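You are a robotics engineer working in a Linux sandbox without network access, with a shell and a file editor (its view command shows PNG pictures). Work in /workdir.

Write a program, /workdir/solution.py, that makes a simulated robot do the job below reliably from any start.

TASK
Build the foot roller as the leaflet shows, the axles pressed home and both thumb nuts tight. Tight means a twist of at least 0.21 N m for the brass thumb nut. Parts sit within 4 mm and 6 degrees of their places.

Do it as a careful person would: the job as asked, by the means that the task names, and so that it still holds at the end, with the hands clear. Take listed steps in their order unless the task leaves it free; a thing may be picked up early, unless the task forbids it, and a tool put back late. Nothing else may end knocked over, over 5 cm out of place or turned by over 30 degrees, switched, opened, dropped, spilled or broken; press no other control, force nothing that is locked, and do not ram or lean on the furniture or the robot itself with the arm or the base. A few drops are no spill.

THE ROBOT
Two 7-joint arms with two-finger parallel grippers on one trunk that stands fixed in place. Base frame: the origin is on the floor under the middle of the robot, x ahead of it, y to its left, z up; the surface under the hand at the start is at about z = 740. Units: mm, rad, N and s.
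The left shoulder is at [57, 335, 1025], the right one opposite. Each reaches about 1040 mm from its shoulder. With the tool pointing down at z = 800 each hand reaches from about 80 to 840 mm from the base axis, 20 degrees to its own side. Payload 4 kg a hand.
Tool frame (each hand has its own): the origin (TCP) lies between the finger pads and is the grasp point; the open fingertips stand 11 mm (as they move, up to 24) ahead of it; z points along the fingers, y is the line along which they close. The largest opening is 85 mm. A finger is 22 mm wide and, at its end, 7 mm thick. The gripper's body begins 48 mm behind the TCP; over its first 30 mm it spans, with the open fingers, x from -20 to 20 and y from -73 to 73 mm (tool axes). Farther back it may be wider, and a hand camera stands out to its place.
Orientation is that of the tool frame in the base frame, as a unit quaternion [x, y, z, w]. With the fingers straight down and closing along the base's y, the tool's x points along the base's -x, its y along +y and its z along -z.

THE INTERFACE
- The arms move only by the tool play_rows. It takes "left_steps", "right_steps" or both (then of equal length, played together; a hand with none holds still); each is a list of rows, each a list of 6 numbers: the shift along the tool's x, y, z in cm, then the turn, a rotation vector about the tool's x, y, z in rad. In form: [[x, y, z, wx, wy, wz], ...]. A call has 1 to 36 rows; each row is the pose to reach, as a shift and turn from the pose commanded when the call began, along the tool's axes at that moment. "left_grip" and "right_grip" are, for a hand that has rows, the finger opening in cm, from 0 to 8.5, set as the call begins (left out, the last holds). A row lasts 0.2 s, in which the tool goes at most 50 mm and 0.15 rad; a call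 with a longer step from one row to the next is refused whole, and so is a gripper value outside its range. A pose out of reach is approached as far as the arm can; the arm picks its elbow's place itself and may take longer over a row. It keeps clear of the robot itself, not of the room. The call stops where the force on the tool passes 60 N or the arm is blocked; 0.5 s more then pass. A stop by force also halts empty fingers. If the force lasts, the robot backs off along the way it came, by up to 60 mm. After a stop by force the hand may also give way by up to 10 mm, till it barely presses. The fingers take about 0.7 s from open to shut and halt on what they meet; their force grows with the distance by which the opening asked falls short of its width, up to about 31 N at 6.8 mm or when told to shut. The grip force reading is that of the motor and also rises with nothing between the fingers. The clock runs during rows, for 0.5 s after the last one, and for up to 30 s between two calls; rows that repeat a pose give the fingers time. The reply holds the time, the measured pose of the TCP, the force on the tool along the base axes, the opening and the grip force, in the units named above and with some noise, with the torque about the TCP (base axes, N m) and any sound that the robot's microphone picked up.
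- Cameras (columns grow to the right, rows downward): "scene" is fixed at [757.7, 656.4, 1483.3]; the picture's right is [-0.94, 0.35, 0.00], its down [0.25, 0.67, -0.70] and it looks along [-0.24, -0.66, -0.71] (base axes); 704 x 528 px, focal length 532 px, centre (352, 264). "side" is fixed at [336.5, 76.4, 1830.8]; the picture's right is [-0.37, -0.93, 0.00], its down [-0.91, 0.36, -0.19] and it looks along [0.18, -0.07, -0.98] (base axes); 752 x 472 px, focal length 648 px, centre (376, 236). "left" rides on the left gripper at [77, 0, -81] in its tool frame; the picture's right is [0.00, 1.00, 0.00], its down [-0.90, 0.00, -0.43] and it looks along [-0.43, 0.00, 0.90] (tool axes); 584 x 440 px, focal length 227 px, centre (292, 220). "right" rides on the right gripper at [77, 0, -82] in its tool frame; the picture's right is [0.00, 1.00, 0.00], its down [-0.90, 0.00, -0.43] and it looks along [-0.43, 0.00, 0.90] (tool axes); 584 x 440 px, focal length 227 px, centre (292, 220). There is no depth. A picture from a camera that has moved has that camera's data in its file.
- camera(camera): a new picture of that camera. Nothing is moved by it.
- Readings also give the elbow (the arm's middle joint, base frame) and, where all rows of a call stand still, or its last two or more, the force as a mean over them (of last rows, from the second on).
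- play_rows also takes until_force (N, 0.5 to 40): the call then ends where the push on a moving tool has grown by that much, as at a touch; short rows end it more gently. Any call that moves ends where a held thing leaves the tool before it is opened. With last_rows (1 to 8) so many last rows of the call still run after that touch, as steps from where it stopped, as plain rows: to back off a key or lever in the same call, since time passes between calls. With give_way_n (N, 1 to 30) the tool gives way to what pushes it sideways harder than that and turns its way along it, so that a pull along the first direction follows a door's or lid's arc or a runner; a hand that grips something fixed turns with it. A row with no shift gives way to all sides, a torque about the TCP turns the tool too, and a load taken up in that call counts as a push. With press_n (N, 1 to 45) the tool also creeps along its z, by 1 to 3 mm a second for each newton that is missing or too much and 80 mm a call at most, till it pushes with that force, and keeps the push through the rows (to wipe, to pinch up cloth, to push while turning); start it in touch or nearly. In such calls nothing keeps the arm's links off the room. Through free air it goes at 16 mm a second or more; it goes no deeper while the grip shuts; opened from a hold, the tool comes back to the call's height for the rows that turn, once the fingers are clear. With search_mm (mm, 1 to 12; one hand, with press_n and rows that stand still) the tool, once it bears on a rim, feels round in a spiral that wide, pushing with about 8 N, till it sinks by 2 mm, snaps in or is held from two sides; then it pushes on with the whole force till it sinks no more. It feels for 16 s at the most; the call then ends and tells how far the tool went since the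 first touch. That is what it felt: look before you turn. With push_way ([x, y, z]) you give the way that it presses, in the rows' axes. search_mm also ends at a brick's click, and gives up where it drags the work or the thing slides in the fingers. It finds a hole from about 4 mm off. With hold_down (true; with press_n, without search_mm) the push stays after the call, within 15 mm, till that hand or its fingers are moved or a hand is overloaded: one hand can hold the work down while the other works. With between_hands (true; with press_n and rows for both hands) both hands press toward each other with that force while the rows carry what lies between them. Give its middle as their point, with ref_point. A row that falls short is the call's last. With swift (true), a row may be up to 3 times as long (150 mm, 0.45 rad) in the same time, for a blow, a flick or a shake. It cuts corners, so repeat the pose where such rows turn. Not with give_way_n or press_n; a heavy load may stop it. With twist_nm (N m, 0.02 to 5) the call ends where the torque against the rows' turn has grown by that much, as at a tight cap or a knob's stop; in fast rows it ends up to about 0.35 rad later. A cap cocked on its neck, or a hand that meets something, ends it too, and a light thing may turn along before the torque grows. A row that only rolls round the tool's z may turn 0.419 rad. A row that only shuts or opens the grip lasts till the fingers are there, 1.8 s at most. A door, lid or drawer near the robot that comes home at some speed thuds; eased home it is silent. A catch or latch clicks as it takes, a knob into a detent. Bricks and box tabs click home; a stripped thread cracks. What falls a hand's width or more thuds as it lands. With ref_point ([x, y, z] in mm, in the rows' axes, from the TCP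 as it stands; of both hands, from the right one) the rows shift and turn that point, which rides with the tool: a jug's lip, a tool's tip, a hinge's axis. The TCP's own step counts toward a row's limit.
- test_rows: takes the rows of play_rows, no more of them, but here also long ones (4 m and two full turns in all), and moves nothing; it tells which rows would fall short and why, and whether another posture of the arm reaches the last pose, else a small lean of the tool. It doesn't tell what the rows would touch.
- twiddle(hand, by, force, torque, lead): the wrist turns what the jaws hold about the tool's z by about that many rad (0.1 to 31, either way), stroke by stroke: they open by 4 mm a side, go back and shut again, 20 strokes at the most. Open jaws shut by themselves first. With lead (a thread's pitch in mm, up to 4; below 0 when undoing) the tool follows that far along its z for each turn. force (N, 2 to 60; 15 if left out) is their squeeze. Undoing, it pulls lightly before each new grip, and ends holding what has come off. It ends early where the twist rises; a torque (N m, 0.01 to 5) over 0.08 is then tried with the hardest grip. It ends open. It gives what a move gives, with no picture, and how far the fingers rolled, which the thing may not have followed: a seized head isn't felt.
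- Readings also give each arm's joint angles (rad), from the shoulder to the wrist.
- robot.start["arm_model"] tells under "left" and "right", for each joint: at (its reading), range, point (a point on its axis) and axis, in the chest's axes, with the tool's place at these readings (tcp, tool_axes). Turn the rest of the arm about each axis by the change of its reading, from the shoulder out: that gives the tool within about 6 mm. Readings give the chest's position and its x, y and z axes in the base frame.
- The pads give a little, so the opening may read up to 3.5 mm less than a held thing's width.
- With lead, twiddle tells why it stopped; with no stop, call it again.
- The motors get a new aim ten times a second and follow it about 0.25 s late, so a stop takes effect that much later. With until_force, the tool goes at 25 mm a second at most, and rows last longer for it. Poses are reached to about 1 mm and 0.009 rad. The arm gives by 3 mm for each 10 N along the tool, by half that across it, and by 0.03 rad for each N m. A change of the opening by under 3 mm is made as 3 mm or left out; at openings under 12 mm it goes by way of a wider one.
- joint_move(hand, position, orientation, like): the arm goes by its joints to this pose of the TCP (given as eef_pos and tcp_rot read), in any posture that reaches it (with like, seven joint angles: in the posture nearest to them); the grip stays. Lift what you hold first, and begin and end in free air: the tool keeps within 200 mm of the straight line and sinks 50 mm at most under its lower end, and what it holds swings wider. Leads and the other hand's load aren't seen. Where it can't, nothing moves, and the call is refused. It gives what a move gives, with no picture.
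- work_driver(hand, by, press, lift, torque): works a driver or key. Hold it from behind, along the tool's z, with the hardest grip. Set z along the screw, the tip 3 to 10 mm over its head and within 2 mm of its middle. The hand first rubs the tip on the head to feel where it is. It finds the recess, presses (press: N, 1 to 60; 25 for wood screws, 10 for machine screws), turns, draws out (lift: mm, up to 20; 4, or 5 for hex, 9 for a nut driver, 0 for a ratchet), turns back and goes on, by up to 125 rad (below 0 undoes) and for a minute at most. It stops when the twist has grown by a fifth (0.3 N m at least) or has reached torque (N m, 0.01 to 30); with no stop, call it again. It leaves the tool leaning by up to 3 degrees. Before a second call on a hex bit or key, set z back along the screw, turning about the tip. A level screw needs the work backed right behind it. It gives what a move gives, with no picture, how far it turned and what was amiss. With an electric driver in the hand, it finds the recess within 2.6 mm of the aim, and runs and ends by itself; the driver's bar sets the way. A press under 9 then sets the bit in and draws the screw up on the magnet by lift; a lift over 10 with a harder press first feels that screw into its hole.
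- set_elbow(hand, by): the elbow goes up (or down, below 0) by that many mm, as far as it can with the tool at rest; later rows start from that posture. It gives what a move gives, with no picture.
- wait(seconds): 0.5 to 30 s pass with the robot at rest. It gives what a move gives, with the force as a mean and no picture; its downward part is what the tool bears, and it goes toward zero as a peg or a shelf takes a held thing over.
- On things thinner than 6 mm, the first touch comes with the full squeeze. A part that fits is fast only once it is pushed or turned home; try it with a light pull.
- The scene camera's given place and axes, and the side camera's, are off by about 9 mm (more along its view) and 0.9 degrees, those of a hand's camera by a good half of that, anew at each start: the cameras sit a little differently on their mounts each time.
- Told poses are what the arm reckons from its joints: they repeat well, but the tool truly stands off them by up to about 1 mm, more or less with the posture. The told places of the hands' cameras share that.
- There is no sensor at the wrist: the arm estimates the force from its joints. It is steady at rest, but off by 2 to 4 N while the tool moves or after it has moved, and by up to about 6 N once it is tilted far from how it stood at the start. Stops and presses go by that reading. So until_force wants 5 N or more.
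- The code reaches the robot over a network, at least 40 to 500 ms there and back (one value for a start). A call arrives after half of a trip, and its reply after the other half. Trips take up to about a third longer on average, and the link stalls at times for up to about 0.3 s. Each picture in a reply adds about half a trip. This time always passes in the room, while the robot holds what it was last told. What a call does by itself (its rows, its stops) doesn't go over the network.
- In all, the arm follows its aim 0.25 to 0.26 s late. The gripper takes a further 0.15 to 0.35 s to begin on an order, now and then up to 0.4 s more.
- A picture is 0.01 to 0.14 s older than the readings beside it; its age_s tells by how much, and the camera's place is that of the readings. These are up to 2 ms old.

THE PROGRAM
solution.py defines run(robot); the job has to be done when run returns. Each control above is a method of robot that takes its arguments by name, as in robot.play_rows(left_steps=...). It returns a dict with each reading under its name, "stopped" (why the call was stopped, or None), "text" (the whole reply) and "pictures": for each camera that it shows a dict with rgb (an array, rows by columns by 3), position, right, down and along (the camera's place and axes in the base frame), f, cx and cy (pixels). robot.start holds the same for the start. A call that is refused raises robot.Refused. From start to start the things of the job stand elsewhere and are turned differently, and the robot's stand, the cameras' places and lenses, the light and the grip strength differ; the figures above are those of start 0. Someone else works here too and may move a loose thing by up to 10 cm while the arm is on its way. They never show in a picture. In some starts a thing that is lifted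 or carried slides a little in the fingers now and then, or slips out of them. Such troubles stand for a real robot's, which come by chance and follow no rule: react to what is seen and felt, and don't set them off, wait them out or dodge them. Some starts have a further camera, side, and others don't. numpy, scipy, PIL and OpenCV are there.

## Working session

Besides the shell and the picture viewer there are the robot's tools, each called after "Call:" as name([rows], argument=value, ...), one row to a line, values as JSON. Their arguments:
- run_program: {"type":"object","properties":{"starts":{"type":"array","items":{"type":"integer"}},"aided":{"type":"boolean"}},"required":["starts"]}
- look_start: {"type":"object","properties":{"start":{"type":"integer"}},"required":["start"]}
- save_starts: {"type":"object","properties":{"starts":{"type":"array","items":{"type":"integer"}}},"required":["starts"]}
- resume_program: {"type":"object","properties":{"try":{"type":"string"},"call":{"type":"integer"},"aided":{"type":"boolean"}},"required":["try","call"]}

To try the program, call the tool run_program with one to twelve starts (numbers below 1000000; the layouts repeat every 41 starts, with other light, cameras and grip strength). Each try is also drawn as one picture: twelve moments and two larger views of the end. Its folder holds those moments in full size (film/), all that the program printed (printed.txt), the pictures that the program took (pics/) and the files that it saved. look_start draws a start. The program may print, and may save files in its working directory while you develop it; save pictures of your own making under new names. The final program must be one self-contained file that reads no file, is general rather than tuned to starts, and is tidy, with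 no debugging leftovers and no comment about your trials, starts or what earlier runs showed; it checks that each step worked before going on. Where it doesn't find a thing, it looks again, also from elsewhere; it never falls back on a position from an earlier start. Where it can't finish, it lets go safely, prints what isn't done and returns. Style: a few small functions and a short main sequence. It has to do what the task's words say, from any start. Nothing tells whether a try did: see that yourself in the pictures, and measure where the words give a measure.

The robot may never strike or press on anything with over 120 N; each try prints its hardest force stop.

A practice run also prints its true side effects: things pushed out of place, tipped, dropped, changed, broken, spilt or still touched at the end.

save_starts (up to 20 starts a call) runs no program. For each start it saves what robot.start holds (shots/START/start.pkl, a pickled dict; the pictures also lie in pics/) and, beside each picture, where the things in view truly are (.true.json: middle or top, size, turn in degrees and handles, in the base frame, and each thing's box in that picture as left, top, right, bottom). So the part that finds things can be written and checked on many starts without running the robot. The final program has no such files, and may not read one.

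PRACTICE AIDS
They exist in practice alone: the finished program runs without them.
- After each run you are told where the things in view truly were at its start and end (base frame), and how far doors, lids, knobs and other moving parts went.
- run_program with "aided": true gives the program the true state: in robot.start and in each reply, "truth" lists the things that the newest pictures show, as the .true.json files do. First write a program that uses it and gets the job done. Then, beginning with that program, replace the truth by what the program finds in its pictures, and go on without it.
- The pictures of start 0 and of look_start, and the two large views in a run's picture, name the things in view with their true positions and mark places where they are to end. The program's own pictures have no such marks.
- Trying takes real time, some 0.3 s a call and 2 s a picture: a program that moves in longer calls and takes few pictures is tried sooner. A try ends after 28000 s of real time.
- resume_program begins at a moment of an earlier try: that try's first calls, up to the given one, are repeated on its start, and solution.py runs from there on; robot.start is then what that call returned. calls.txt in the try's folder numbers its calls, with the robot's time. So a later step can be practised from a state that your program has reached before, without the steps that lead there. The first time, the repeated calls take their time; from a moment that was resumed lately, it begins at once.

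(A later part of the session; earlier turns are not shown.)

```bash
cd /workdir && wc -l src/*.py dev/*.py && cat src/a_head.py src/b_geom.py src/c_pic.py
```

```text
    55 src/a_head.py
   244 src/b_geom.py
    80 src/c_pic.py
   166 src/d_fit.py
    88 src/e_find.py
   125 src/f_hand.py
   251 src/g_world.py
   477 src/h_job.py
    14 src/z_main.py
    63 dev/ba.py
    47 dev/base.py
    36 dev/col.py
    25 dev/e1.py
    20 dev/e2.py
    16 dev/e3.py
    14 dev/e4.py
    16 dev/e5.py
    38 dev/e6.py
    33 dev/e7.py
    44 dev/e8.py
    16 dev/e9.py
     4 dev/ed.py
    20 dev/grid.py
    29 dev/hooks.py
    28 dev/inject.py
    17 dev/lay.py
     7 dev/lg.py
    26 dev/maps.py
   110 dev/mock.py
    16 dev/mont.py
     5 dev/nl.py
    72 dev/off.py
     9 dev/pv.py
    16 dev/show.py
    16 dev/t1.py
    17 dev/t10.py
    23 dev/t11.py
    13 dev/t12.py
    13 dev/t13.py
     9 dev/t14.py
     7 dev/t15.py
    32 dev/t16.py
    26 dev/t17.py
    17 dev/t18.py
    14 dev/t19.py
    27 dev/t2.py
    10 dev/t20.py
    24 dev/t3.py
    24 dev/t4.py
    13 dev/t5.py
    16 dev/t6.py
    18 dev/t7.py
    12 dev/t8.py
    20 dev/t9.py
    12 dev/tr.py
  2590 total
"""Builds the foot roller of the leaflet with two arms and their hand cameras.

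The hands survey the table and calibrate their cameras on a wooden board. Then every part is
looked at again, picked, measured in the fingers, brought to its seat and checked there. After
any trouble the table is surveyed anew; a part that has fallen over is stood up first.
Lengths are in mm and angles in rad, in the base frame unless a comment says otherwise.
"""
import itertools
from dataclasses import dataclass, field, replace
from functools import cached_property, lru_cache

import cv2
import numpy as np
from scipy.optimize import least_squares, minimize
from scipy.spatial.transform import Rotation

# ---------------------------------------------------------------- the kit and the robot

TABLE = 740.0
UP = np.array([0.0, 0.0, 1.0])
SIZE = {  # length, width, height
    "frame": (260, 64, 18), "post": (10, 10, 155), "bar": (260, 52, 16), "axle": (10, 10, 133),
    "pale": (35, 35, 54), "dark": (35, 35, 54), "red": (35, 35, 36), "nut": (27, 27, 12),
    "holder": (148, 40, 8), "socket": (18, 18, 42), "leaflet": (420, 195, 265),
}
STEPS = {  # the leaflet's steps in their order: kind of part, its seats, parts on each seat
    "axle": ((-1, 0, 1), 1), "pale": ((-2, 2), 2), "dark": ((-1, 1), 2), "red": ((0,), 3),
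    "bar": ((0,), 1), "nut": ((-2, 2), 1),
}
ROLLERS = ("pale", "dark", "red")
BORED = ROLLERS + ("nut",)
COLOUR = {"frame": "wood", "bar": "wood", "pale": "wood", "dark": "dark", "red": "red", "nut": "brass",
          "axle": "steel", "post": "steel"}
PITCH, SOCKET_PITCH = 47.0, 50.0  # between the seats of the frame (-2 to 2) and of the holder
AXLE_FOOT, BAR_FOOT, POST_TOP = TABLE + 6, TABLE + 127, TABLE + 155
NUT_FOOT, NUT_TRAVEL = TABLE + 149, 6.0  # a nut on the start of its thread, and its way down to the bar
NUT_TORQUE = 0.3                  # N m

GRIP_HEIGHT = {"pale": 32, "dark": 32, "red": 14, "nut": 2, "bar": 2, "axle": 100}  # fingertips over the foot
TRAVEL = POST_TOP + 12            # on the way, an empty hand stays over the posts
CARRY = TABLE + 62                # and a load over the rollers on the table
LEANS = (0.0, 0.15, -0.15, 0.3, -0.3, 0.45, -0.45, 0.6, 0.75)
SHOULDER = {"left": np.array([57.0, 335.0, 1025.0]), "right": np.array([57.0, -335.0, 1025.0])}
UPPER_ARM, FOREARM, WRIST_TO_TCP = 421.0, 314.5, 309.5
LONGEST_SPAN = UPPER_ARM + FOREARM - 14


class Trouble(Exception):
    """A step did not go as it should."""


class Moved(Trouble):
    """A part is not as it was last seen, and the hand has touched nothing."""


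# ---------------------------------------------------------------- geometry

def unit(angle):
    return np.array([np.cos(angle), np.sin(angle), 0.0])


def wrap(angle, period=2 * np.pi):
    return (angle + period / 2) % period - period / 2


def flat(vector):
    return float(np.hypot(vector[0], vector[1]))


def at_height(point, z):
    """The point, or the pose, at another height."""
    return np.r_[point[:2], z, point[3:]]


def turned(points, yaw):
    return points @ np.array([unit(yaw), unit(yaw + np.pi / 2), UP])


def tool_axes(heading, lean):
    """Fingers down with the camera side toward heading; lean tips the fingers that way too."""
    ahead = unit(heading)
    x, z = np.cos(lean) * ahead + np.sin(lean) * UP, np.sin(lean) * ahead - np.cos(lean) * UP
    return np.array([x, [ahead[1], -ahead[0], 0.0], z]).T


@lru_cache(maxsize=None)
def rays(count):
    """Level directions all round."""
    return np.array([unit(angle) for angle in np.arange(count) * 2 * np.pi / count])


def patch(reach, cell):
    """A level square of points round the origin."""
    ticks = np.arange(-(reach // cell), reach // cell + 1) * cell
    return np.stack(np.meshgrid(ticks, ticks, [0.0], indexing="ij"), -1)[:, :, 0]


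@lru_cache(maxsize=None)
def around(reach):
    """Fine level shifts up to this length."""
    shifts = patch(reach, 0.3)
    return shifts[np.linalg.norm(shifts, axis=-1) <= reach]


def surface(box, cell=8.0):
    """Points on a box that is given by its x, y and z ranges."""
    ticks = [np.linspace(a, b, int(abs(b - a) / cell) + 2) for a, b in box]
    grid = np.stack(np.meshgrid(*ticks, indexing="ij"), -1)
    inner = np.zeros(grid.shape[:3], bool)
    inner[1:-1, 1:-1, 1:-1] = True
    return grid[~inner]


def spaced(poses, step):
    """Poses at equal steps along this line of poses. A radian of turn counts as 320 mm."""
    legs = np.diff(poses, axis=0)
    lengths = np.maximum(np.linalg.norm(legs[:, :3], axis=1), 320 * np.linalg.norm(legs[:, 3:], axis=1))
    way = np.r_[0, np.cumsum(lengths + 1e-6)]
    ticks = np.linspace(0, way[-1], int(way[-1] / step) + 2)
    return np.array([np.interp(ticks, way, column) for column in np.transpose(poses)]).T


def on_side(kind):
    """The size of a part that lies on its side."""
    length, width, height = SIZE[kind]
    return (height, width, length) if length == width else (length, height, width)


@dataclass(eq=False)
class Thing:
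    """A box or a cylinder, and the parts that ride on it, placed along its own axes."""
    kind: str
    at: np.ndarray                # the middle of its underside
    yaw: float = 0.0
    size: tuple = None
    pitch: float = 0.0            # how steeply it rises along its length
    parts: list = field(default_factory=list)

    def __post_init__(self):
        self.at, self.size = np.array(self.at, float), self.size or SIZE[self.kind]

    @property
    def is_round(self):
        return self.size[0] == self.size[1]

    @property
    def is_lying(self):
        return self.size == on_side(self.kind)

    @property
    def is_fallen(self):
        return self.is_lying or self.pitch != 0

    @property
    def top(self):
        return self.at[2] + self.size[2] + self.size[0] / 2 * abs(np.sin(self.pitch))

    @property
    def middle(self):
        return self.at - self.size[2] / 2 * tool_axes(self.yaw, self.pitch)[:, 2]

    def place(self, along, across=0.0, up=0.0):
        return self.at + turned(np.array([along, across, up]), self.yaw)

    def pieces(self):
        return [self] + [Thing(part.kind, self.place(*part.at), self.yaw, part.size) for part in self.parts]

    def distance(self, points):
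        """Signed distance of the points from its outline, seen from above."""
        if self.is_round:
            return np.hypot(points[..., 0] - self.at[0], points[..., 1] - self.at[1]) - self.size[0] / 2
        half = np.array([self.size[0] * np.cos(self.pitch), self.size[1]]) / 2
        beyond = np.abs(turned(points - self.at, -self.yaw)[..., :2]) - half
        return np.linalg.norm(np.maximum(beyond, 0), axis=-1) + np.minimum(beyond.max(-1), 0)

    def corners(self):
        local = np.array(list(itertools.product((-1, 1), repeat=3)))
        if SIZE[self.kind][0] == SIZE[self.kind][1]:
            local = np.r_[rays(12) - UP, rays(12) + UP][:, ::-1 if self.is_lying else 1]
        return self.middle + (local * self.size / 2) @ tool_axes(self.yaw, self.pitch).T

    def points(self):
        local = surface([(-side / 2, side / 2) for side in self.size])
        return self.middle + local @ tool_axes(self.yaw, self.pitch).T


# ---------------------------------------------------------------- arm, gripper and ways to hold a part

def bearing(side, point):
    return float(np.arctan2(point[1] - SHOULDER[side][1], point[0] - SHOULDER[side][0]))


def wrist_of(pose):
    """A pose is the TCP's x, y and z, a heading and a lean."""
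    return pose[:3] - WRIST_TO_TCP * tool_axes(*pose[3:])[:, 2]


def span(side, pose):
    return np.linalg.norm(wrist_of(pose) - SHOULDER[side])


def reaches(side, pose):
    """Whether the arm, elbow up, holds this pose well inside the ranges of its joints."""
    (_, y, z), wrist, length = tool_axes(*pose[3:]).T, wrist_of(pose), span(side, pose)
    if not 270 < length < LONGEST_SPAN or wrist[0] < 150:
        return False
    outward = bearing(side, wrist)
    slope = np.arcsin((wrist[2] - SHOULDER[side][2]) / length)
    slope -= np.arccos((length ** 2 + FOREARM ** 2 - UPPER_ARM ** 2) / (2 * length * FOREARM))
    forearm = np.cos(slope) * unit(outward) + np.sin(slope) * UP
    bend = np.arccos(forearm @ z)
    hinge = np.cross(forearm, z) / max(np.sin(bend), 1e-6)
    return bool(0.15 < bend < 1.93 and hinge @ unit(outward + np.pi / 2) > 0.3
                and -y @ hinge > np.cos(2.6 if bend > 0.35 else 1.9) and abs(pose[3] - outward) < 2.7)


def eased(pose):
    """The pose with a steep lean taken back; the arm travels in such poses."""
    return pose * [1, 1, 1, 1, abs(pose[4]) < 0.8]


def fingertip(opening):
    """How far the fingertips stand ahead of the TCP."""
    return np.sqrt(57.2 ** 2 - (opening / 2 - 6) ** 2) - 33.0


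def gripper_boxes(opening):
    """The hand as boxes in its tool frame."""
    half, tip = opening / 2, fingertip(opening)
    wide = max(68, half + 33)
    boxes = [((-20, 20), (-wide, wide), (-105, -50)), ((-36, 36), (-36, 36), (-260, -105)),
             ((-56, -29), (-15, 15), (-124, -85)), ((64, 102), (-15, 15), (-122, -84)),
             ((36, 70), (-6, 6), (-128, -105)), ((36, 85), (-47, 47), (-176, -134))]
    for s in (-1, 1):
        boxes += [((-11, 11), (s * half, s * (half + 7)), (tip - 6, tip)),
                  ((-11, 11), (s * half, s * (half + 14)), (tip - 39, tip - 6)),
                  ((-16, 16), (s * half, s * min(half + 42, 76)), (-50, tip - 39))]
    return boxes


@lru_cache(maxsize=None)
def gripper_points(opening):
    """Points on the hand and the wrist, in the tool frame."""
    wrist = surface(((-50, 50), (-50, 50), (-360, -240)), 14)
    return np.concatenate([wrist] + [surface(box) for box in gripper_boxes(opening)])


@dataclass(eq=False)
class Hold:
    """How a part sits in a hand."""
    kind: str
    size: tuple
    lean: float                   # the hand's lean at which the part is level
    middle: np.ndarray            # in the tool frame
    along: float                  # the grip's way from the middle of the part
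    yaw: float                    # against the hand's heading
    width: float
    opening: float                # of the fingers as they come and go
    cost: float

    def pose(self, part, heading, height=None):
        """The pose near this heading that holds the part where it is, or with its underside at this height."""
        if not part.is_round:
            heading += wrap(part.yaw - self.yaw - heading, np.pi)
        lean = self.lean + part.pitch * np.cos(heading - part.yaw)
        lift = 0 if height is None else height - part.at[2]
        return np.r_[part.middle + lift * UP - tool_axes(heading, lean) @ self.middle, heading, lean]

    def stood_up(self):
        """The same grip on a lying cylinder, with the hand tipped so that it stands. None if that is too far."""
        if self.size == SIZE[self.kind][::-1] and self.lean < -0.4 and not self.yaw:
            return replace(self, size=SIZE[self.kind], lean=self.lean + np.pi / 2)


def hold_of(part, lean, along=0.0, yaw=0.0, gap=14.0):
    """The hold at this lean, so far from the middle of the part; with a yaw, aslant or by its ends."""
    width, (ahead, _, up) = np.abs([np.sin(yaw), np.cos(yaw)]) @ part.size[:2], tool_axes(0, lean)
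    aside = np.clip(14 * np.sin(lean), -9, 9)
    height = (1.2 if part.is_lying else GRIP_HEIGHT[part.kind]) + (11 - abs(aside)) * abs(np.sin(lean))
    middle = np.array([-aside, 0, fingertip(width)]) + (part.size[2] / 2 - height) * up - along * ahead
    cost = 2 * lean ** 2 + abs(along) / 25 + (14 - gap) / 4 + 4 * abs(np.sin(2 * yaw))
    return Hold(part.kind, part.size, lean, middle, along, yaw, width, width + gap, cost)


def holds(part):
    """The ways to take a part as it stands or lies. One that leans is not fit to be stood up at once."""
    leans, alongs = LEANS, [0.0]
    if part.is_fallen:
        leans = (0.0, 0.3, -0.3, 0.45, 0.75) + (() if part.pitch else (-0.45, -0.6))
    if part.size[0] > 100:
        alongs = [0.0, 25.0, -25.0, 45.0, -45.0]
    elif part.is_lying and part.kind in ROLLERS:
        alongs = [part.size[0] / 7]
    ways = [hold_of(part, lean, along, gap=gap) for lean in leans for along in alongs for gap in (14.0, 6.0)]
    if part.is_lying and part.size[0] < 60:
        ways += [hold_of(part, lean, yaw=turn * np.pi / 8) for lean in leans for turn in (4, 1, -1, 2, -2, 3, -3)]
    return ways


# ---------------------------------------------------------------- pictures

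def shows(stuff, warm, red, light):
    """Where these tints are those of the stuff."""
    brass = (warm > 0.55) & ((red < 0.33 * warm) | ((warm - red > 0.76) & (red < 0.45 * warm)))
    brown = (red > np.maximum(0.53 * warm, 0.15)) & (light < -0.1)
    return {
        "table": (warm < 0.14) & (light > -0.6),
        "wood": (warm > 0.62) & (red < 0.54 * warm) & (light > -1.1) & ~brass,
        "red": (warm > 0.55) & (red > 0.68 * warm),
        "dark": (warm < 0.9) & (red < 0.52) & ((light < -1.1) | brown),
        "brass": brass,
        "grey": (warm > 0.08) & (warm < 0.33) & (light < -0.3),
        "steel": (warm > 0.16) & (warm < 0.5) & (light > -0.25),
    }[stuff]


class Picture:
    """A hand camera's picture. mount is that camera's own correction (mm, mrad), shared by all
    its pictures, so that a later calibration also mends the earlier ones."""

    def __init__(self, shot, mount, tcp, axes, opening):
        self.rgb = np.asarray(shot["rgb"], np.float32)
        self.focal, self.middle = shot["f"], np.array([shot["cx"], shot["cy"]]) - 0.5
        self.told_origin = np.asarray(shot["position"], float)
        self.told_axes = Rotation.from_matrix(np.array([shot["right"], shot["down"], shot["along"]]).T).as_matrix()
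        self.mount, self.tcp, self.axes, self.opening, self.masks = mount, tcp, axes, opening, {}

    def camera(self):
        turn = cv2.Rodrigues(self.mount[3:] / 1000)[0]
        return self.told_origin + self.told_axes @ self.mount[:3], self.told_axes @ turn

    def project(self, points):
        origin, axes = self.camera()
        local = (np.asarray(points) - origin) @ axes
        return self.middle + self.focal * local[..., :2] / np.maximum(local[..., 2:], 5)

    def sample(self, image, points):
        pixels = np.atleast_2d(self.project(points)).astype(np.float32)
        return cv2.remap(image, pixels[..., 0], pixels[..., 1], cv2.INTER_LINEAR)

    def view(self, blockers=()):
        """1 where neither the hand's own fingers nor these things block the view."""
        mask = np.ones(self.rgb.shape[:2], np.float32)
        fingers = [self.tcp + np.array(list(itertools.product(*box))) @ self.axes.T
                   for box in gripper_boxes(self.opening) if max(box[2]) > -60]
        for corners in fingers + [thing.corners() for thing in blockers]:
            cv2.fillConvexPoly(mask, cv2.convexHull(self.project(corners).astype(np.int32)), 0)
        return cv2.erode(mask, np.ones((7, 7), np.uint8))

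    @cached_property
    def tints(self):
        """Log ratios red/blue and red/green and log brightness, all against the blue table top."""
        logs = np.log(cv2.GaussianBlur(self.rgb, (0, 0), 1.0) + 4)
        lit = logs[logs[..., 2] > np.percentile(logs[..., 2], 40)]
        warmth = lit[:, 0] - lit[:, 2]
        logs = logs - np.median(lit[warmth <= np.percentile(warmth, 20)], axis=0)
        return logs[..., 0] - logs[..., 2], logs[..., 0] - logs[..., 1], logs.mean(-1)

    def mask(self, stuff):
        """1 where the picture has the colour of this stuff, bores and highlights in it included."""
        if stuff not in self.masks:
            mask = shows(stuff, *self.tints).astype(np.uint8)
            if stuff == "steel":
                mask = cv2.morphologyEx(mask, cv2.MORPH_OPEN, np.ones((3, 3)))
            if stuff != "table":
                rims = cv2.findContours(mask, cv2.RETR_LIST, cv2.CHAIN_APPROX_SIMPLE)[0]
                cv2.fillPoly(mask, [rim for rim in rims if 0 < cv2.contourArea(rim, oriented=True) < 900], 1)
            self.masks[stuff] = mask
        return self.masks[stuff].astype(np.float32)

    def edges(self, kind):
        """An image that falls by about 1 across the outline of this kind of thing."""
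        smooth = cv2.GaussianBlur(self.rgb, (0, 0), 0.7)
        if kind == "holder":
            return -np.log(smooth[..., 2] + 4)
        wood = smooth[..., 0][self.mask("wood") > 0]
        return (smooth[..., 0] / (np.percentile(wood, 70) if wood.size else 180.0)) ** 2
```

```bash
cd /workdir && cat src/d_fit.py src/e_find.py
```

```text
# ---------------------------------------------------------------- exact places from edges

@lru_cache(maxsize=None)
def outline(kind):
    """Points on the edges of a thing's top face, and at each the way off that face."""
    length, width, height = SIZE[kind]
    points, ways = [], []
    for s in (-1, 1):
        for t in np.linspace(-1, 1, 28):
            points.append([t * (length / 2 - 7), s * width / 2, 0])
            ways.append([0, s, 0])
        for t in np.linspace(-1, 1, 10):
            points.append([s * length / 2, t * (width / 2 - 7), 0])
            ways.append([s, 0, 0])
    for seat in {"bar": range(-2, 3), "frame": range(-1, 2), "holder": []}[kind]:
        points += list((3.5 if abs(seat) == 2 else 5.6) * rays(12) + [seat * PITCH, 0, 0])
        ways += list(-rays(12))
    return np.array(points) + height * UP, np.array(ways, float)


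def seen_outline(thing, picture):
    """The outline where the thing now is. The holder shows its foot on the side toward the camera."""
    points, ways = (turned(part, thing.yaw) for part in outline(thing.kind))
    points = points + thing.at
    if thing.kind == "holder":
        points[((picture.told_origin - points) * ways).sum(1) > 0, 2] = TABLE
    return points, ways


def trace(picture, image, view, points, ways, reach):
    """Looks across each edge point for the sharpest fall of image.
    Returns the pixels found, the directions searched, which points are in view and which show a fall."""
    pixels = picture.project(points)
    ahead = picture.project(points + 0.2 * ways) - pixels
    along = picture.project(points + 0.2 * np.cross(ways, UP)) - pixels
    across = along[:, ::-1] * [-1, 1]
    across *= (np.sign((across * ahead).sum(1)) / (np.linalg.norm(across, axis=1) + 1e-9))[:, None]
    steps = np.arange(-reach - 1, reach + 1.01, 0.5)
    lines = (pixels[:, None] + steps[:, None] * across[:, None]).astype(np.float32)
    seen = cv2.remap(view, lines[..., 0], lines[..., 1], cv2.INTER_LINEAR).min(1) > 0.99
    profile = cv2.remap(image, lines[..., 0], lines[..., 1], cv2.INTER_CUBIC, borderMode=cv2.BORDER_REPLICATE)
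    fall = profile[:, :-2] - profile[:, 2:]
    best, each = np.clip(fall.argmax(1), 1, fall.shape[1] - 2), np.arange(len(points))
    before, peak, after = (fall[each, best + k] for k in (-1, 0, 1))
    offset = steps[best + 1] + 0.25 * np.clip((after - before) / np.maximum(2 * peak - before - after, 1e-6), -1, 1)
    return pixels + offset[:, None] * across, across, seen, seen & (peak > 0.05) & (peak >= np.maximum(before, after))


def fit(thing, pictures, blockers=(), reaches=(6, 3, 2), mount=None):
    """Moves the thing, and the camera's mount if given, till its outline lies on the edges in the
    pictures. Returns how many points of the outline then match and how many are in view."""
    images = [(picture, picture.edges(thing.kind), picture.view(blockers)) for picture in pictures]
    start = np.r_[thing.at[:2], thing.yaw * 100, [] if mount is None else mount]

    def misfits(values, found):
        thing.at, thing.yaw = at_height(values[:2], thing.at[2]), values[2] / 100
        if mount is not None:
            mount[:] = values[3:]
        return np.concatenate([((picture.project(seen_outline(thing, picture)[0]) - pixels) * across).sum(1)[good]
                               for picture, (pixels, across, _, good) in zip(pictures, found)])

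    values = start
    for reach in reaches:
        found = [trace(*image, *seen_outline(thing, image[0]), reach) for image in images]
        values = least_squares(lambda v: np.r_[misfits(v, found), (v - start) / 15], values,
                               loss="cauchy", f_scale=reach / 4, max_nfev=12, diff_step=1e-6).x
        errors = misfits(values, found)
    return int((np.abs(errors) < 0.8).sum()), int(sum(seen.sum() for _, _, seen, _ in found))


def refit(thing, pictures, blockers):
    """Finds a board or the holder again near where it was. Tells whether its edges are there."""
    for reaches in ((4, 2, 2), (16, 10, 5, 3, 2)):
        trial = replace(thing)
        matched, seen = fit(trial, pictures, blockers, reaches)
        if matched >= max(16, 0.55 * seen):
            thing.at, thing.yaw = trial.at, trial.yaw
            return True
    return False


def fit_bore(thing, picture, shifts, least=0.2):
    """Moves an upright roller or nut by the shift at which its dark bore shows best. Tells whether it shows."""
    radius, chamfer = (3.1, 0.5) if thing.kind == "nut" else (5.8, 1.4)
    middles, shade = at_height(thing.at, thing.top - chamfer) + shifts, np.log(picture.rgb[..., 0] + 15)
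    score = sum(np.sign(off) * picture.sample(shade, middles[:, None] + (radius + off) * rays(24)).mean(1)
                for off in (-1.8, -0.6, 0.6, 1.8)) / 2
    face = middles[score.argmax()] + (radius + 4) * rays(16)
    found = score.max() > least and picture.sample(picture.mask(COLOUR[thing.kind]), face).mean() > 0.4
    if found:
        thing.at = thing.at + shifts[score.argmax()]
    return found


# ---------------------------------------------------------------- poses from silhouettes

def lookalikes(kind, known):
    return [piece for piece in known if COLOUR.get(piece.kind) in (COLOUR[kind], None)]


def evidence(thing, pictures, known):
    """Each picture with an image that is 1 where it has the thing's colour, -1 where it has not,
    and 0 where known things leave that open."""
    stuff, alike = COLOUR[thing.kind], lookalikes(thing.kind, known)
    hiding = [piece for piece in known if piece.top > thing.at[2] + 1]
    return [(picture, picture.mask(stuff) * picture.view(alike) - (1 - picture.mask(stuff)) * picture.view(hiding))
            for picture in pictures]


def taken_in(thing, layers, scale=1.0):
    """The sum of the pictures' images over the thing's silhouettes."""
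    corners, total = scale * thing.corners() + (1 - scale) * thing.middle, 0.0
    for picture, image in layers:
        hull = cv2.convexHull(picture.project(corners).astype(np.float32))[:, 0]
        low, high = np.maximum([hull.min(0) - 2, hull.max(0) + 3], 0).astype(int)
        window = image[low[1]:high[1], low[0]:high[0]]
        if window.size:
            shape = np.zeros(window.shape, np.uint8)
            cv2.fillConvexPoly(shape, np.round((hull - low) * 16).astype(np.int32), 255, cv2.LINE_AA, 4)
            total += float((window * shape).sum()) / 255
    return total


def cover(thing, pictures, known):
    """From -1 to 1, how well the pictures show the thing's colour where it is. 0 if it is hidden."""
    layers = evidence(thing, pictures, known)
    return taken_in(thing, layers, 0.85) / (taken_in(thing, [(picture, abs(image)) for picture, image in layers], 0.85) + 60)


def fit_shape(thing, layers, free=3):
    """Changes the first so many of x, y, yaw, z and pitch till the silhouettes take in the most evidence.
    Returns that sum and the thing in its new pose."""
    def moved(values):
        x, y, yaw, z, pitch = np.r_[values, np.zeros(5 - free)] / [1, 1, thing.size[0] / 2, 1, thing.size[0] / 2]
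        return replace(thing, at=thing.at + [x, y, z], yaw=thing.yaw + yaw, pitch=thing.pitch + pitch)

    best = minimize(lambda values: -taken_in(moved(values), layers), np.zeros(free), method="Nelder-Mead",
                    options={"initial_simplex": 7 * np.eye(free + 1, free) - 1.5, "xatol": 0.2, "fatol": np.inf})
    return -best.fun, moved(best.x)


def looks_fallen(thing, pictures, known):
    """Whether a roller that seems to stand has rather the silhouettes of a lying one."""
    layers = evidence(thing, pictures, known)
    lying = max(fit_shape(Thing(thing.kind, thing.at, turn, on_side(thing.kind)), layers)[0] for turn in (0, 1, 2))
    return lying > 1.15 * fit_shape(thing, layers, 2)[0] + 20


def fit_stray(rough, pictures, known):
    """How a part near this rough place stands, lies or leans. None if there is no such part."""
    kind, layers = rough.kind, evidence(rough, pictures, known)
    levels = [TABLE] + [piece.top for piece in known if piece.kind in ("frame", "bar") and piece.distance(rough.at) < 15]
    turns = np.arange(0, np.pi, np.pi / 4) if rough.is_round else [0.0]
    ways = [(SIZE[kind], 0.0)] + [(on_side(kind), turn) for turn in turns]
    score, part = max((fit_shape(Thing(kind, at_height(rough.at, z), rough.yaw + turn, size), layers)
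                       for z in levels for size, turn in ways), key=lambda pair: pair[0])
    if not part.is_round:
        better, tilted = max((fit_shape(replace(part, pitch=pitch), layers, 5) for pitch in (-0.25, 0.0, 0.25)),
                             key=lambda pair: pair[0])
        if better > 1.06 * score and abs(tilted.pitch) * part.size[0] > 6:
            tilted.at[2] += max(0, TABLE - tilted.corners()[:, 2].min())
            score, part = better, tilted
    area = taken_in(part, [(picture, picture.view()) for picture in pictures])
    return part if score > 0.25 * area and cover(part, pictures, known) > 0.4 else None


# ---------------------------------------------------------------- finding things on the table

CELL = 3.0
GRID = np.stack(np.meshgrid(np.arange(150, 1100, CELL), np.arange(-780, 780, CELL), [0.0], indexing="ij"), -1)[:, :, 0]


def cell_of(point):
    return tuple(np.clip(np.round((point[:2] - GRID[0, 0, :2]) / CELL).astype(int), 0, np.array(GRID.shape[:2]) - 1))


def table_map(pictures, stuff, heights, blockers=()):
    """For each spot of the table, how surely this stuff is over it at all these heights (0 to 1).
    Near views count most."""
    total, weights = 0.0, 1e-3
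    planes = [GRID + (TABLE + height) * UP for height in heights]
    for picture in pictures:
        layers = np.dstack([picture.mask(stuff), picture.view(blockers)])
        share, weight = np.min([picture.sample(layers, plane) for plane in planes], axis=0).transpose(2, 0, 1)
        weight = weight * (400 ** 2 / ((planes[0] - picture.told_origin) ** 2).sum(-1)) ** 2
        total, weights = total + weight * share, weights + weight
    return (total / weights).astype(np.float32)


def find_shape(votes, shape, yaws, rim=7.0):
    """The best place for this shape: votes inside it and none right around it."""
    points, best = patch(flat(shape.size) / 2 + rim, CELL), (-9.0, None)
    for yaw in yaws:
        distance = Thing(shape.kind, np.zeros(3), yaw, shape.size).distance(points)
        inside, around = distance < -1.5, (distance >= 0) & (distance < rim)
        if shape.kind == "leaflet":
            around &= turned(points, -yaw)[..., 1] < 0
        score = cv2.filter2D(votes, -1, (inside / inside.sum() - around / around.sum()).astype(np.float32))
        if score.max() > best[0]:
            at = at_height(GRID[np.unravel_index(score.argmax(), score.shape)], TABLE)
            best = float(score.max()), Thing(shape.kind, at, yaw, shape.size)
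    return best


def find_all(votes, shape, least, most=6):
    """All places where this shape scores at least so much, with their scores, the best first."""
    votes, found = votes.copy(), []
    for _ in range(most):
        score, thing = find_shape(votes, shape, [0.0] if shape.is_round else np.arange(0, np.pi, 0.045))
        if score < least:
            break
        votes[thing.distance(GRID) < 7] = 0
        found.append((score, thing))
    return found


def find_table(pictures):
    """How far inside the table's outline each spot is; below 0 outside."""
    bare = cv2.morphologyEx((table_map(pictures, "table", [0]) > 0.5).astype(np.uint8), cv2.MORPH_OPEN, np.ones((5, 5)))
    rims = cv2.findContours(bare, cv2.RETR_EXTERNAL, cv2.CHAIN_APPROX_SIMPLE)[0]
    top = cv2.fillConvexPoly(np.zeros_like(bare), cv2.convexHull(max(rims, key=cv2.contourArea)), 1)
    return CELL * (cv2.distanceTransform(top, cv2.DIST_L2, 5) - cv2.distanceTransform(1 - top, cv2.DIST_L2, 5))


def find_leaflet(pictures):
    """The leaflet, as steps that rise from its lower edge. That edge has bare table before and beside it."""
    length, depth, height = SIZE["leaflet"]
    hidden = 1 - np.max([table_map([picture], "table", [0]) for picture in pictures], axis=0)
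    score, strip = find_shape(hidden, Thing("leaflet", np.zeros(3), 0, (length, 70, 0)),
                              np.arange(-0.9, 0.9, 0.04) - np.pi / 2, rim=15)
    steps = [Thing("leaflet", [0, 12 * k, 0], size=(length, depth - 24 * k, height * (k + 1) / 6)) for k in range(6)]
    return [Thing("leaflet", strip.place(0, depth / 2 - 35), strip.yaw, (length, depth, 5), parts=steps)] * (score > 0.6)


def nearest(pictures, thing, count):
    return sorted(pictures, key=lambda picture: flat(picture.told_origin - thing.at))[:count]


def find_boards(pictures, kinds, blockers, level=TABLE):
    """The frame and the bar. They differ in width and holes, so their edges tell which is which."""
    votes = table_map(pictures, "wood", [level + 17 - TABLE], blockers)
    spots = [spot for _, spot in find_all(votes, Thing("frame", np.zeros(3)), 0.3, len(kinds))]

    def tried(spot, kind):
        boards = {picture: Thing(kind, at_height(spot.at, level), spot.yaw) for picture in nearest(pictures, spot, 4)}
        return max(((fit(board, [picture], blockers, (10, 5, 3, 2))[0], board) for picture, board in boards.items()),
                   key=lambda pair: pair[0])

    fits = {(spot, kind): tried(spot, kind) for spot in spots for kind in kinds}
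    choices = [[fits[pair] for pair in zip(spots, order)] for order in itertools.permutations(kinds)]
    best = max(choices, key=lambda choice: sum(matched for matched, _ in choice))
    return [board for matched, board in best if matched > 30]
```

```bash
cd /workdir && cat src/f_hand.py src/g_world.py
```

```text
# ---------------------------------------------------------------- the hands

class Hand:
    """One arm with its gripper and camera."""

    def __init__(self, robot, side, readings):
        self.robot, self.side, self.readings = robot, side, readings
        self.mount, self.parked, self.heard = np.zeros(6), False, ""
        self.load = None          # the hold of the part in the fingers
        self.left = None          # the last part, where it left them

    def call(self, control, **arguments):
        reply = getattr(self.robot, control)(**arguments)
        self.readings.update(reply)
        self.heard += str(reply.get("heard") or "")
        return reply

    def read(self, name):
        return np.array(self.readings[f"{self.side}_{name}"], float)

    @property
    def point(self):
        return self.read("eef_pos")

    @property
    def axes(self):
        return Rotation.from_quat(self.read("tcp_rot")).as_matrix()

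    @property
    def opening(self):
        return float(self.read("opening"))

    @property
    def pose(self):
        """The heading is unwound by the last joint, which is at zero with the camera away from the shoulder."""
        axes, roll = self.axes, self.read("joint angles")[6] * (-1 if self.side == "left" else 1)
        rough = bearing(self.side, self.point) + roll
        heading = rough + wrap(np.arctan2(axes[0, 1], -axes[1, 1]) - rough)
        return np.r_[self.point, heading, np.arctan2(axes[2, 0], -axes[2, 2])]

    @property
    def held(self):
        """The load, where it now is."""
        load, (heading, lean) = self.load, self.pose[3:]
        part = Thing(load.kind, np.zeros(3), heading + load.yaw, load.size, (lean - load.lean) * np.cos(load.yaw))
        return replace(part, at=self.point + self.axes @ load.middle - part.middle)

    def body(self):
        """Points on the hand and its load, in the tool frame."""
        if not self.load:
            return gripper_points(50)
        return np.r_[gripper_points(self.load.width), (self.held.points() - self.point) @ self.axes]

    def play(self, rows, grip=None, **options):
        if grip is not None:
            options[f"{self.side}_grip"] = grip / 10
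        self.parked = False
        reply = self.call("play_rows", **{f"{self.side}_steps": [list(map(float, row)) for row in rows]}, **options)
        if self.load and (self.opening < 0.5 * min(self.load.size) or "left the tool" in str(reply["stopped"])):
            self.left, self.load = self.held, None
            raise Trouble(f"the {self.left.kind} slipped out of the {self.side} hand")
        return reply

    def glide(self, poses, step, rest, **options):
        """Goes through these poses in rows of this length. Tells why it was stopped, if so."""
        ahead, most = np.atleast_2d(poses), min(33, int(900 / step))
        while len(ahead):
            now, ahead = np.split(spaced([self.pose, *ahead], step)[1:], [most])
            start, axes = self.point, self.axes
            rows = [[*(axes.T @ (pose[:3] - start) / 10),
                     *Rotation.from_matrix(axes.T @ tool_axes(*pose[3:])).as_rotvec()] for pose in now]
            stopped = self.play(rows + rows[-1:] * (0 if len(ahead) else rest), **options)["stopped"]
            if stopped or np.linalg.norm(self.point - now[-1, :3]) > 25:
                return stopped

    def move(self, poses, step=44.0, rest=1, **options):
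        """A move through free air, which has to arrive."""
        goal = np.atleast_2d(poses)[-1]
        for way in (poses, goal, goal):
            stopped = self.glide(way, step, rest, **options)
            miss = np.linalg.norm(self.point - goal[:3])
            if stopped:
                raise Trouble(f"the {self.side} hand was {stopped}")
            if not (2 if rest else 6) < miss < 25:
                break
        if miss > 6:
            raise Trouble(f"the {self.side} hand does not get to {goal[:3].round()}")

    def feel(self, pose, step=5.0, force=8):
        """A slow move that ends at a touch. Tells whether there was one."""
        return bool(self.glide(pose, step, 1, until_force=force))

    def feel_round(self):
        """Presses down and feels round for the way in."""
        down = [float(part) for part in self.axes.T @ -UP]
        self.play([[0] * 6] * 8, press_n=12, push_way=down, search_mm=5)

    def rise(self, z):
        if z > self.point[2] + 3:
            self.move(at_height(self.pose, z), rest=0)

    def grip(self, opening):
        self.play([[0] * 6], grip=opening)
        return self.opening

    def let_go(self):
        if self.load:
            self.left, self.load = self.held, None
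        self.grip(min(self.opening + 12, 85))

    def raise_elbow(self):
        """Keeps the elbow over the line to the wrist, away from the walls and the other arm."""
        aside = unit(bearing(self.side, wrist_of(self.pose)) + np.pi / 2)
        if abs((self.read("elbow") - SHOULDER[self.side]) @ aside) > 110:
            self.call("set_elbow", hand=self.side, by=200)

    def look(self):
        shot = self.call("camera", camera=self.side)["pictures"][self.side]
        return Picture(shot, self.mount, self.point, self.axes, self.opening)

    def outward(self, radius, angle, z, lean):
        """The pose at this distance from the shoulder, facing away from it."""
        return np.r_[at_height(SHOULDER[self.side] + radius * unit(angle), z), angle, lean]


# ---------------------------------------------------------------- what stands where, and room for a hand

@dataclass
class Stance:
    """How a hand stands to take or leave a part. The part is let go by `fall` above its place."""
    cost: float
    pose: np.ndarray
    fall: float

    @property
    def heading(self):
        return self.pose[3]


def lifts(points, pieces, margins):
    """How far these points must be raised to pass the pieces, for each margin to the side."""
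    needed = np.zeros(len(margins))
    for piece in pieces:
        depths = piece.top + 3 - points[:, 2]
        distance = piece.distance(points[depths > 0])
        needed = np.maximum(needed, [depths[depths > 0][distance < margin].max(initial=0) for margin in margins])
    return needed


@dataclass
class World:
    """What is known to be on the table."""
    things: list = field(default_factory=list)
    inside: np.ndarray = None     # for each spot of GRID, how far it is inside the table's outline
    shunned: list = field(default_factory=list)  # poses in which something went wrong

    def one(self, kind):
        for thing in self.things:
            if thing.kind == kind:
                return thing
        raise Trouble(f"the {kind} is not in sight")

    def pieces(self, kinds=SIZE):
        return [piece for thing in self.things if thing.kind in kinds for piece in thing.pieces()]

    def loose(self, kind):
        return [piece for piece in self.pieces({kind, "holder"}) if piece.kind == kind]

    def others(self, thing):
        return [piece for piece in self.pieces() if piece.kind != thing.kind or np.linalg.norm(piece.at - thing.at) > 8]

    def forget(self, gone):
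        self.things = [thing for thing in self.things if thing is not gone]
        for holder in (thing for thing in self.things if thing.kind == "holder"):
            holder.parts = [part for part in holder.parts
                            if part.kind != gone.kind or np.linalg.norm(holder.place(*part.at) - gone.at) > 8]

    # ---- the frame's seats

    def count(self, kind, seat=None):
        """How many parts of this kind are on the frame, or on one of its seats."""
        return sum(part.kind == kind and seat in (None, round(part.at[0] / PITCH))
                   for thing in self.things if thing.kind == "frame" for part in thing.parts)

    def open_seats(self, kind):
        seats, each = STEPS[kind]
        return [seat for seat in seats if self.count(kind, seat) < each]

    def missing(self, kind):
        seats, each = STEPS[kind]
        return len(seats) * each - self.count(kind) - len(self.loose(kind)) > 0

    def seat(self, kind, seat):
        """The next part of this kind, as it is to be left on that seat."""
        frame = self.one("frame")
        z = {"axle": AXLE_FOOT, "bar": BAR_FOOT, "nut": NUT_FOOT}.get(
            kind, frame.top + self.count(kind, seat) * SIZE[kind][2])
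        return Thing(kind, at_height(frame.place(seat * PITCH), z), frame.yaw)

    def fill(self, kind, seat):
        self.one("frame").parts.append(Thing(kind, [seat * PITCH, 0, self.seat(kind, seat).at[2] - TABLE]))

    # ---- reading pictures

    def read_frame(self, pictures, held=()):
        """Finds the frame's exact place near the known one, by its board or by the bar on it.
        Tells whether it is there; where its edges are hidden, its colour has to show that."""
        frame = self.one("frame")
        board = self.seat("bar", 0) if self.count("bar") else replace(frame)
        blockers = [piece for piece in self.pieces() if piece.top > board.top + 1 and piece.kind != "leaflet"]
        if refit(board, pictures, blockers + list(held)):
            frame.at, frame.yaw = at_height(board.at, TABLE), board.yaw
            return True
        return bool(held) and cover(board, pictures, blockers + list(held)) > -0.1

    def read_large_things(self, pictures):
        """The table, the leaflet, the boards and the holder. Known ones keep what rides on them."""
        if self.inside is None:
            self.inside, self.things = find_table(pictures), find_leaflet(pictures)
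        self.things = [thing for thing in self.things if thing.kind != "bar"]
        known, blockers = {thing.kind: thing for thing in self.things}, self.pieces({"leaflet"})
        settled = "frame" in known and self.read_frame(nearest(pictures, known["frame"], 3))
        if self.count("bar"):
            found = [] if settled else [Thing("frame", at_height(bar.at, TABLE), bar.yaw)
                                        for bar in find_boards(pictures, ["bar"], blockers, BAR_FOOT)]
        elif settled:
            found = find_boards(pictures, ["bar"], blockers + self.pieces({"frame"}))
        else:
            found = find_boards(pictures, ["frame", "bar"], blockers)
        if "holder" not in known or any(part.kind == "axle" for part in known["holder"].parts):
            votes = table_map(pictures, "grey", [6], blockers + found) * (self.inside > 0)
            found += [holder for _, holder in find_all(votes, Thing("holder", np.zeros(3)), 0.35, 1)]
        for thing in found:
            old = known.get(thing.kind)
            if old:
                old.at, old.yaw = thing.at, old.yaw + wrap(thing.yaw - old.yaw, np.pi)
                continue
            if thing.kind == "frame":
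                thing.parts = [Thing("post", [seat * PITCH, 0, 0]) for seat in (-2, 2)]
            if thing.kind == "holder":
                thing.parts = [Thing(kind, [seat * SOCKET_PITCH, 0, up]) for seat in (-1, 0, 1)
                               for kind, up in (("socket", 0), ("axle", AXLE_FOOT - TABLE))]
            self.things.append(thing)

    def read_small_things(self, pictures, near=None):
        """Forgets the rollers and nuts in whose place bare table shows, and adds upright ones that are new."""
        for picture in pictures:
            bare = picture.mask("table") * picture.view()
            self.things = [thing for thing in self.things
                           if thing.kind not in BORED or picture.sample(bare, thing.middle + 6 * rays(8)).mean() < 0.8]
        area = (self.inside > 0) & (True if near is None else np.linalg.norm((GRID - near)[..., :2], axis=-1) < 170)
        large, found = self.pieces({"leaflet", "frame", "bar", "holder"}), []
        for kind in BORED:
            votes = table_map(pictures, COLOUR[kind], [2, SIZE[kind][2] / 2, SIZE[kind][2] - 2], large)
            found += find_all(votes * area, Thing(kind, np.zeros(3)), 0.45)
        for _, thing in sorted(found, key=lambda pair: -pair[0]):
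            if all(other.distance(thing.at) > 9 for other in self.things):
                if any(fit_bore(thing, picture, around(9), 0.4) for picture in nearest(pictures, thing, 3)):
                    self.things.append(thing)
        for _, thing in found:
            if thing.kind in ROLLERS and thing in self.things:
                if looks_fallen(thing, nearest(pictures, thing, 3), self.others(thing)):
                    self.forget(thing)

    def suspects(self, kind, pictures):
        """Rough places of parts of this kind that are not accounted for, the likeliest first."""
        shape, found = Thing(kind, np.zeros(3), size=on_side(kind) if kind == "axle" else None), []
        for level in [TABLE] + [piece.top for piece in self.pieces({"frame"}) if piece.kind == "bar"]:
            height = level - TABLE + min(shape.size) / 2
            votes = table_map(pictures, COLOUR[kind], [height], lookalikes(kind, self.pieces())) * (self.inside > 0)
            found += [(score, replace(spot, at=at_height(spot.at, level))) for score, spot in find_all(votes, shape, 0.15, 3)]
        return [spot for _, spot in sorted(found, key=lambda pair: -pair[0])]

    # ---- room for a hand

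    def stance(self, side, part, hold, most_fall=0.0, headings=None):
        """The best way for this hand to hold the part where it is, and to come and go straight up."""
        outward, best = bearing(side, part.at), None
        if headings is None:
            headings = (outward + np.arange(-10, 11) * np.pi / 12 if part.is_round
                        else outward + wrap(part.yaw - hold.yaw - outward, np.pi) + np.pi * np.arange(-1, 2))
        pieces = [piece for piece in self.others(part) if piece.distance(part.at) < 180 + 260 * abs(hold.lean)]
        idle_hand = np.array([290, -SHOULDER[side][1], 0])
        for heading in sorted(headings, key=lambda heading: abs(heading - outward)):
            pose = hold.pose(part, heading)
            above, axes = at_height(pose, max(pose[2] + 20, TRAVEL + 27)), tool_axes(*pose[3:])
            tcp, camera, wrist = pose[:3] + np.array([[0, 0, 0], [105, 0, -85], [0, 0, -WRIST_TO_TCP]]) @ axes.T
            cost = hold.cost + 0.06 * abs(heading - outward) + max(0, 20 - self.inside[cell_of(camera)]) / 60
            cost += 2.5 * (span(side, at_height(pose, pose[2] + TRAVEL + 8 - part.at[2])) > LONGEST_SPAN)
            cost += 3 * sum(np.abs((pose - bad) * [1, 1, 1, 50, 150]).max() < 20 for bad in self.shunned)
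            if ((best and cost > best.cost) or not all(reaches(side, each) for each in (pose, above, eased(above)))
                    or min(flat(point - idle_hand) for point in (tcp, camera, wrist)) < 155
                    or (flat(wrist) > flat(tcp) + 5 and self.inside[cell_of(wrist)] < 60)):
                continue
            points = tcp + gripper_points(hold.opening) @ axes.T
            falls = np.maximum(lifts(points, pieces, (14, 8, 4, 1.5)), TABLE + 0.5 - points[:, 2].min())
            for fall, squeeze in zip(falls, (0, 0.25, 1, 3)):
                total = cost + squeeze + fall / 150
                if fall <= most_fall and (not best or total < best.cost):
                    best = Stance(total, pose, fall)
        return best

    def free_spots(self, part):
        """The part on free spots of the table, those near it and near the frame first."""
        spots, pieces = GRID[::8, ::8][self.inside[::8, ::8] > 70] + TABLE * UP, self.pieces()
        for piece in pieces:
            spots = spots[piece.distance(spots) > 30 + part.size[1] / 2]
        frame = self.one("frame")
        for spot in sorted(spots, key=lambda spot: flat(spot - part.at) + flat(spot - frame.at)):
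            for turn in [0.0] if part.is_round else np.array([0, 1, -1, 2]) * np.pi / 4:
                place = Thing(part.kind, spot, part.yaw + turn, part.size)
                line = np.linspace(place.place(-part.size[0] / 2), place.place(part.size[0] / 2), 12)
                if part.is_round or (min(self.inside[cell_of(end)] for end in line[[0, -1]]) > 25 and
                                     all(piece.distance(line).min() > 25 + part.size[1] / 2 for piece in pieces)):
                    yield place

    def shoves(self, part):
        """Level shifts that bring the part into the open and within reach, the best first."""
        body, others, found = part.points(), self.others(part), []

        def room(shift):
            return min(piece.distance(body + shift).min() for piece in others)

        def worth(shift):
            far = min(flat(part.at + shift - shoulder) for shoulder in SHOULDER.values())
            return min(room(shift), 70) + min(self.inside[cell_of(part.at + shift)], 90) - max(far, 620) - flat(shift) / 8

        least = min(room(0 * UP) - 3, 4)
        for way in turned(rays(16), part.yaw):
            for length in range(20, 181, 20):
                if room(length * way) < least or self.inside[cell_of(part.at + length * way)] < 45:
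                    break
                found += [length * way] * (length > 20)
        return sorted(found, key=worth, reverse=True)

    def pushing(self, side, part, shift):
        """The stance of a shut hand behind the part from which it can push it by this shift."""
        back = next(part.at - shift * gap / flat(shift) for gap in itertools.count(20, 2)
                    if part.distance(part.at - shift * gap / flat(shift)) > 18)
        spots = [Thing("post", at_height(back + shift * share, TABLE)) for share in np.linspace(0, 1, 7)]
        cleared = World([thing for thing in self.things if thing is not part], self.inside, self.shunned)
        for lean, turn in itertools.product(LEANS, (0, 1, -1, 2, -2, 3, -3, 4, -4, 5, -5, 6, -6)):
            tip = Hold("post", SIZE["post"], lean, 0, 0.0, 0.0, 0.0, 0.0, 0.0)
            tip.middle = [0, 0, fingertip(0)] + (SIZE["post"][2] / 2 - 2 - 11 * abs(np.sin(lean))) * tool_axes(0, lean)[2]
            heading = [bearing(side, part.at) + turn * np.pi / 8]
            stance = self.stance(side, spots[0], tip, headings=heading)
            if stance and all(cleared.stance(side, spot, tip, headings=heading) for spot in spots[1:]):
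                return stance

    def passing_height(self, body, pose, loaded):
        """The height of the pose, raised till the body is well clear of everything under it."""
        floor, gap = (CARRY, 17) if loaded else (TRAVEL, 9)
        points = pose[:3] + body @ tool_axes(*pose[3:]).T
        raised = max(0, floor - points[:, 2].min())
        pieces = [piece for piece in self.pieces() if piece.distance(pose[:3]) < 190 + 260 * abs(pose[4])]
        return pose[2] + raised + lifts(points + (raised - gap) * UP, pieces, [22])[0]

    def way(self, hand, goal):
        """Poses from over the hand's to over the goal: straight, or by a place nearer to the shoulder if that
        stays lower or better within reach. A load is carried no higher than it has to be."""
        start, body, ways = hand.pose, hand.body(), []
        ends = np.array([start, eased(start), eased(goal), goal]) * [1, 1, not hand.load, 1, 1]
        middle = hand.outward(480, bearing(hand.side, ends.mean(0)), ends[:, 2].mean(), 0)
        turns = [middle + [0, 0, 0, end[3] - bearing(hand.side, end), 0] for end in (start, goal)]
        for detour, line in ((0, ends), (25, np.insert(ends, 2, turns, axis=0))):
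            poses = spaced(line, 18)
            needed = np.array([self.passing_height(body, pose, hand.load) for pose in poses])
            needed = np.max([needed, np.r_[start[2], needed[:-1]], np.r_[needed[1:], goal[2]]], axis=0)
            poses[:, 2] = np.minimum(np.maximum.accumulate(needed), np.maximum.accumulate(needed[::-1])[::-1])
            strained = sum(span(hand.side, pose) > LONGEST_SPAN + 6 for pose in poses)
            ways.append((needed.max() + detour + 100 * strained, poses))
            if ways[0][0] < max(start[2], goal[2], TRAVEL + 27) + 25:
                break
        return min(ways, key=lambda way: way[0])[1]
```

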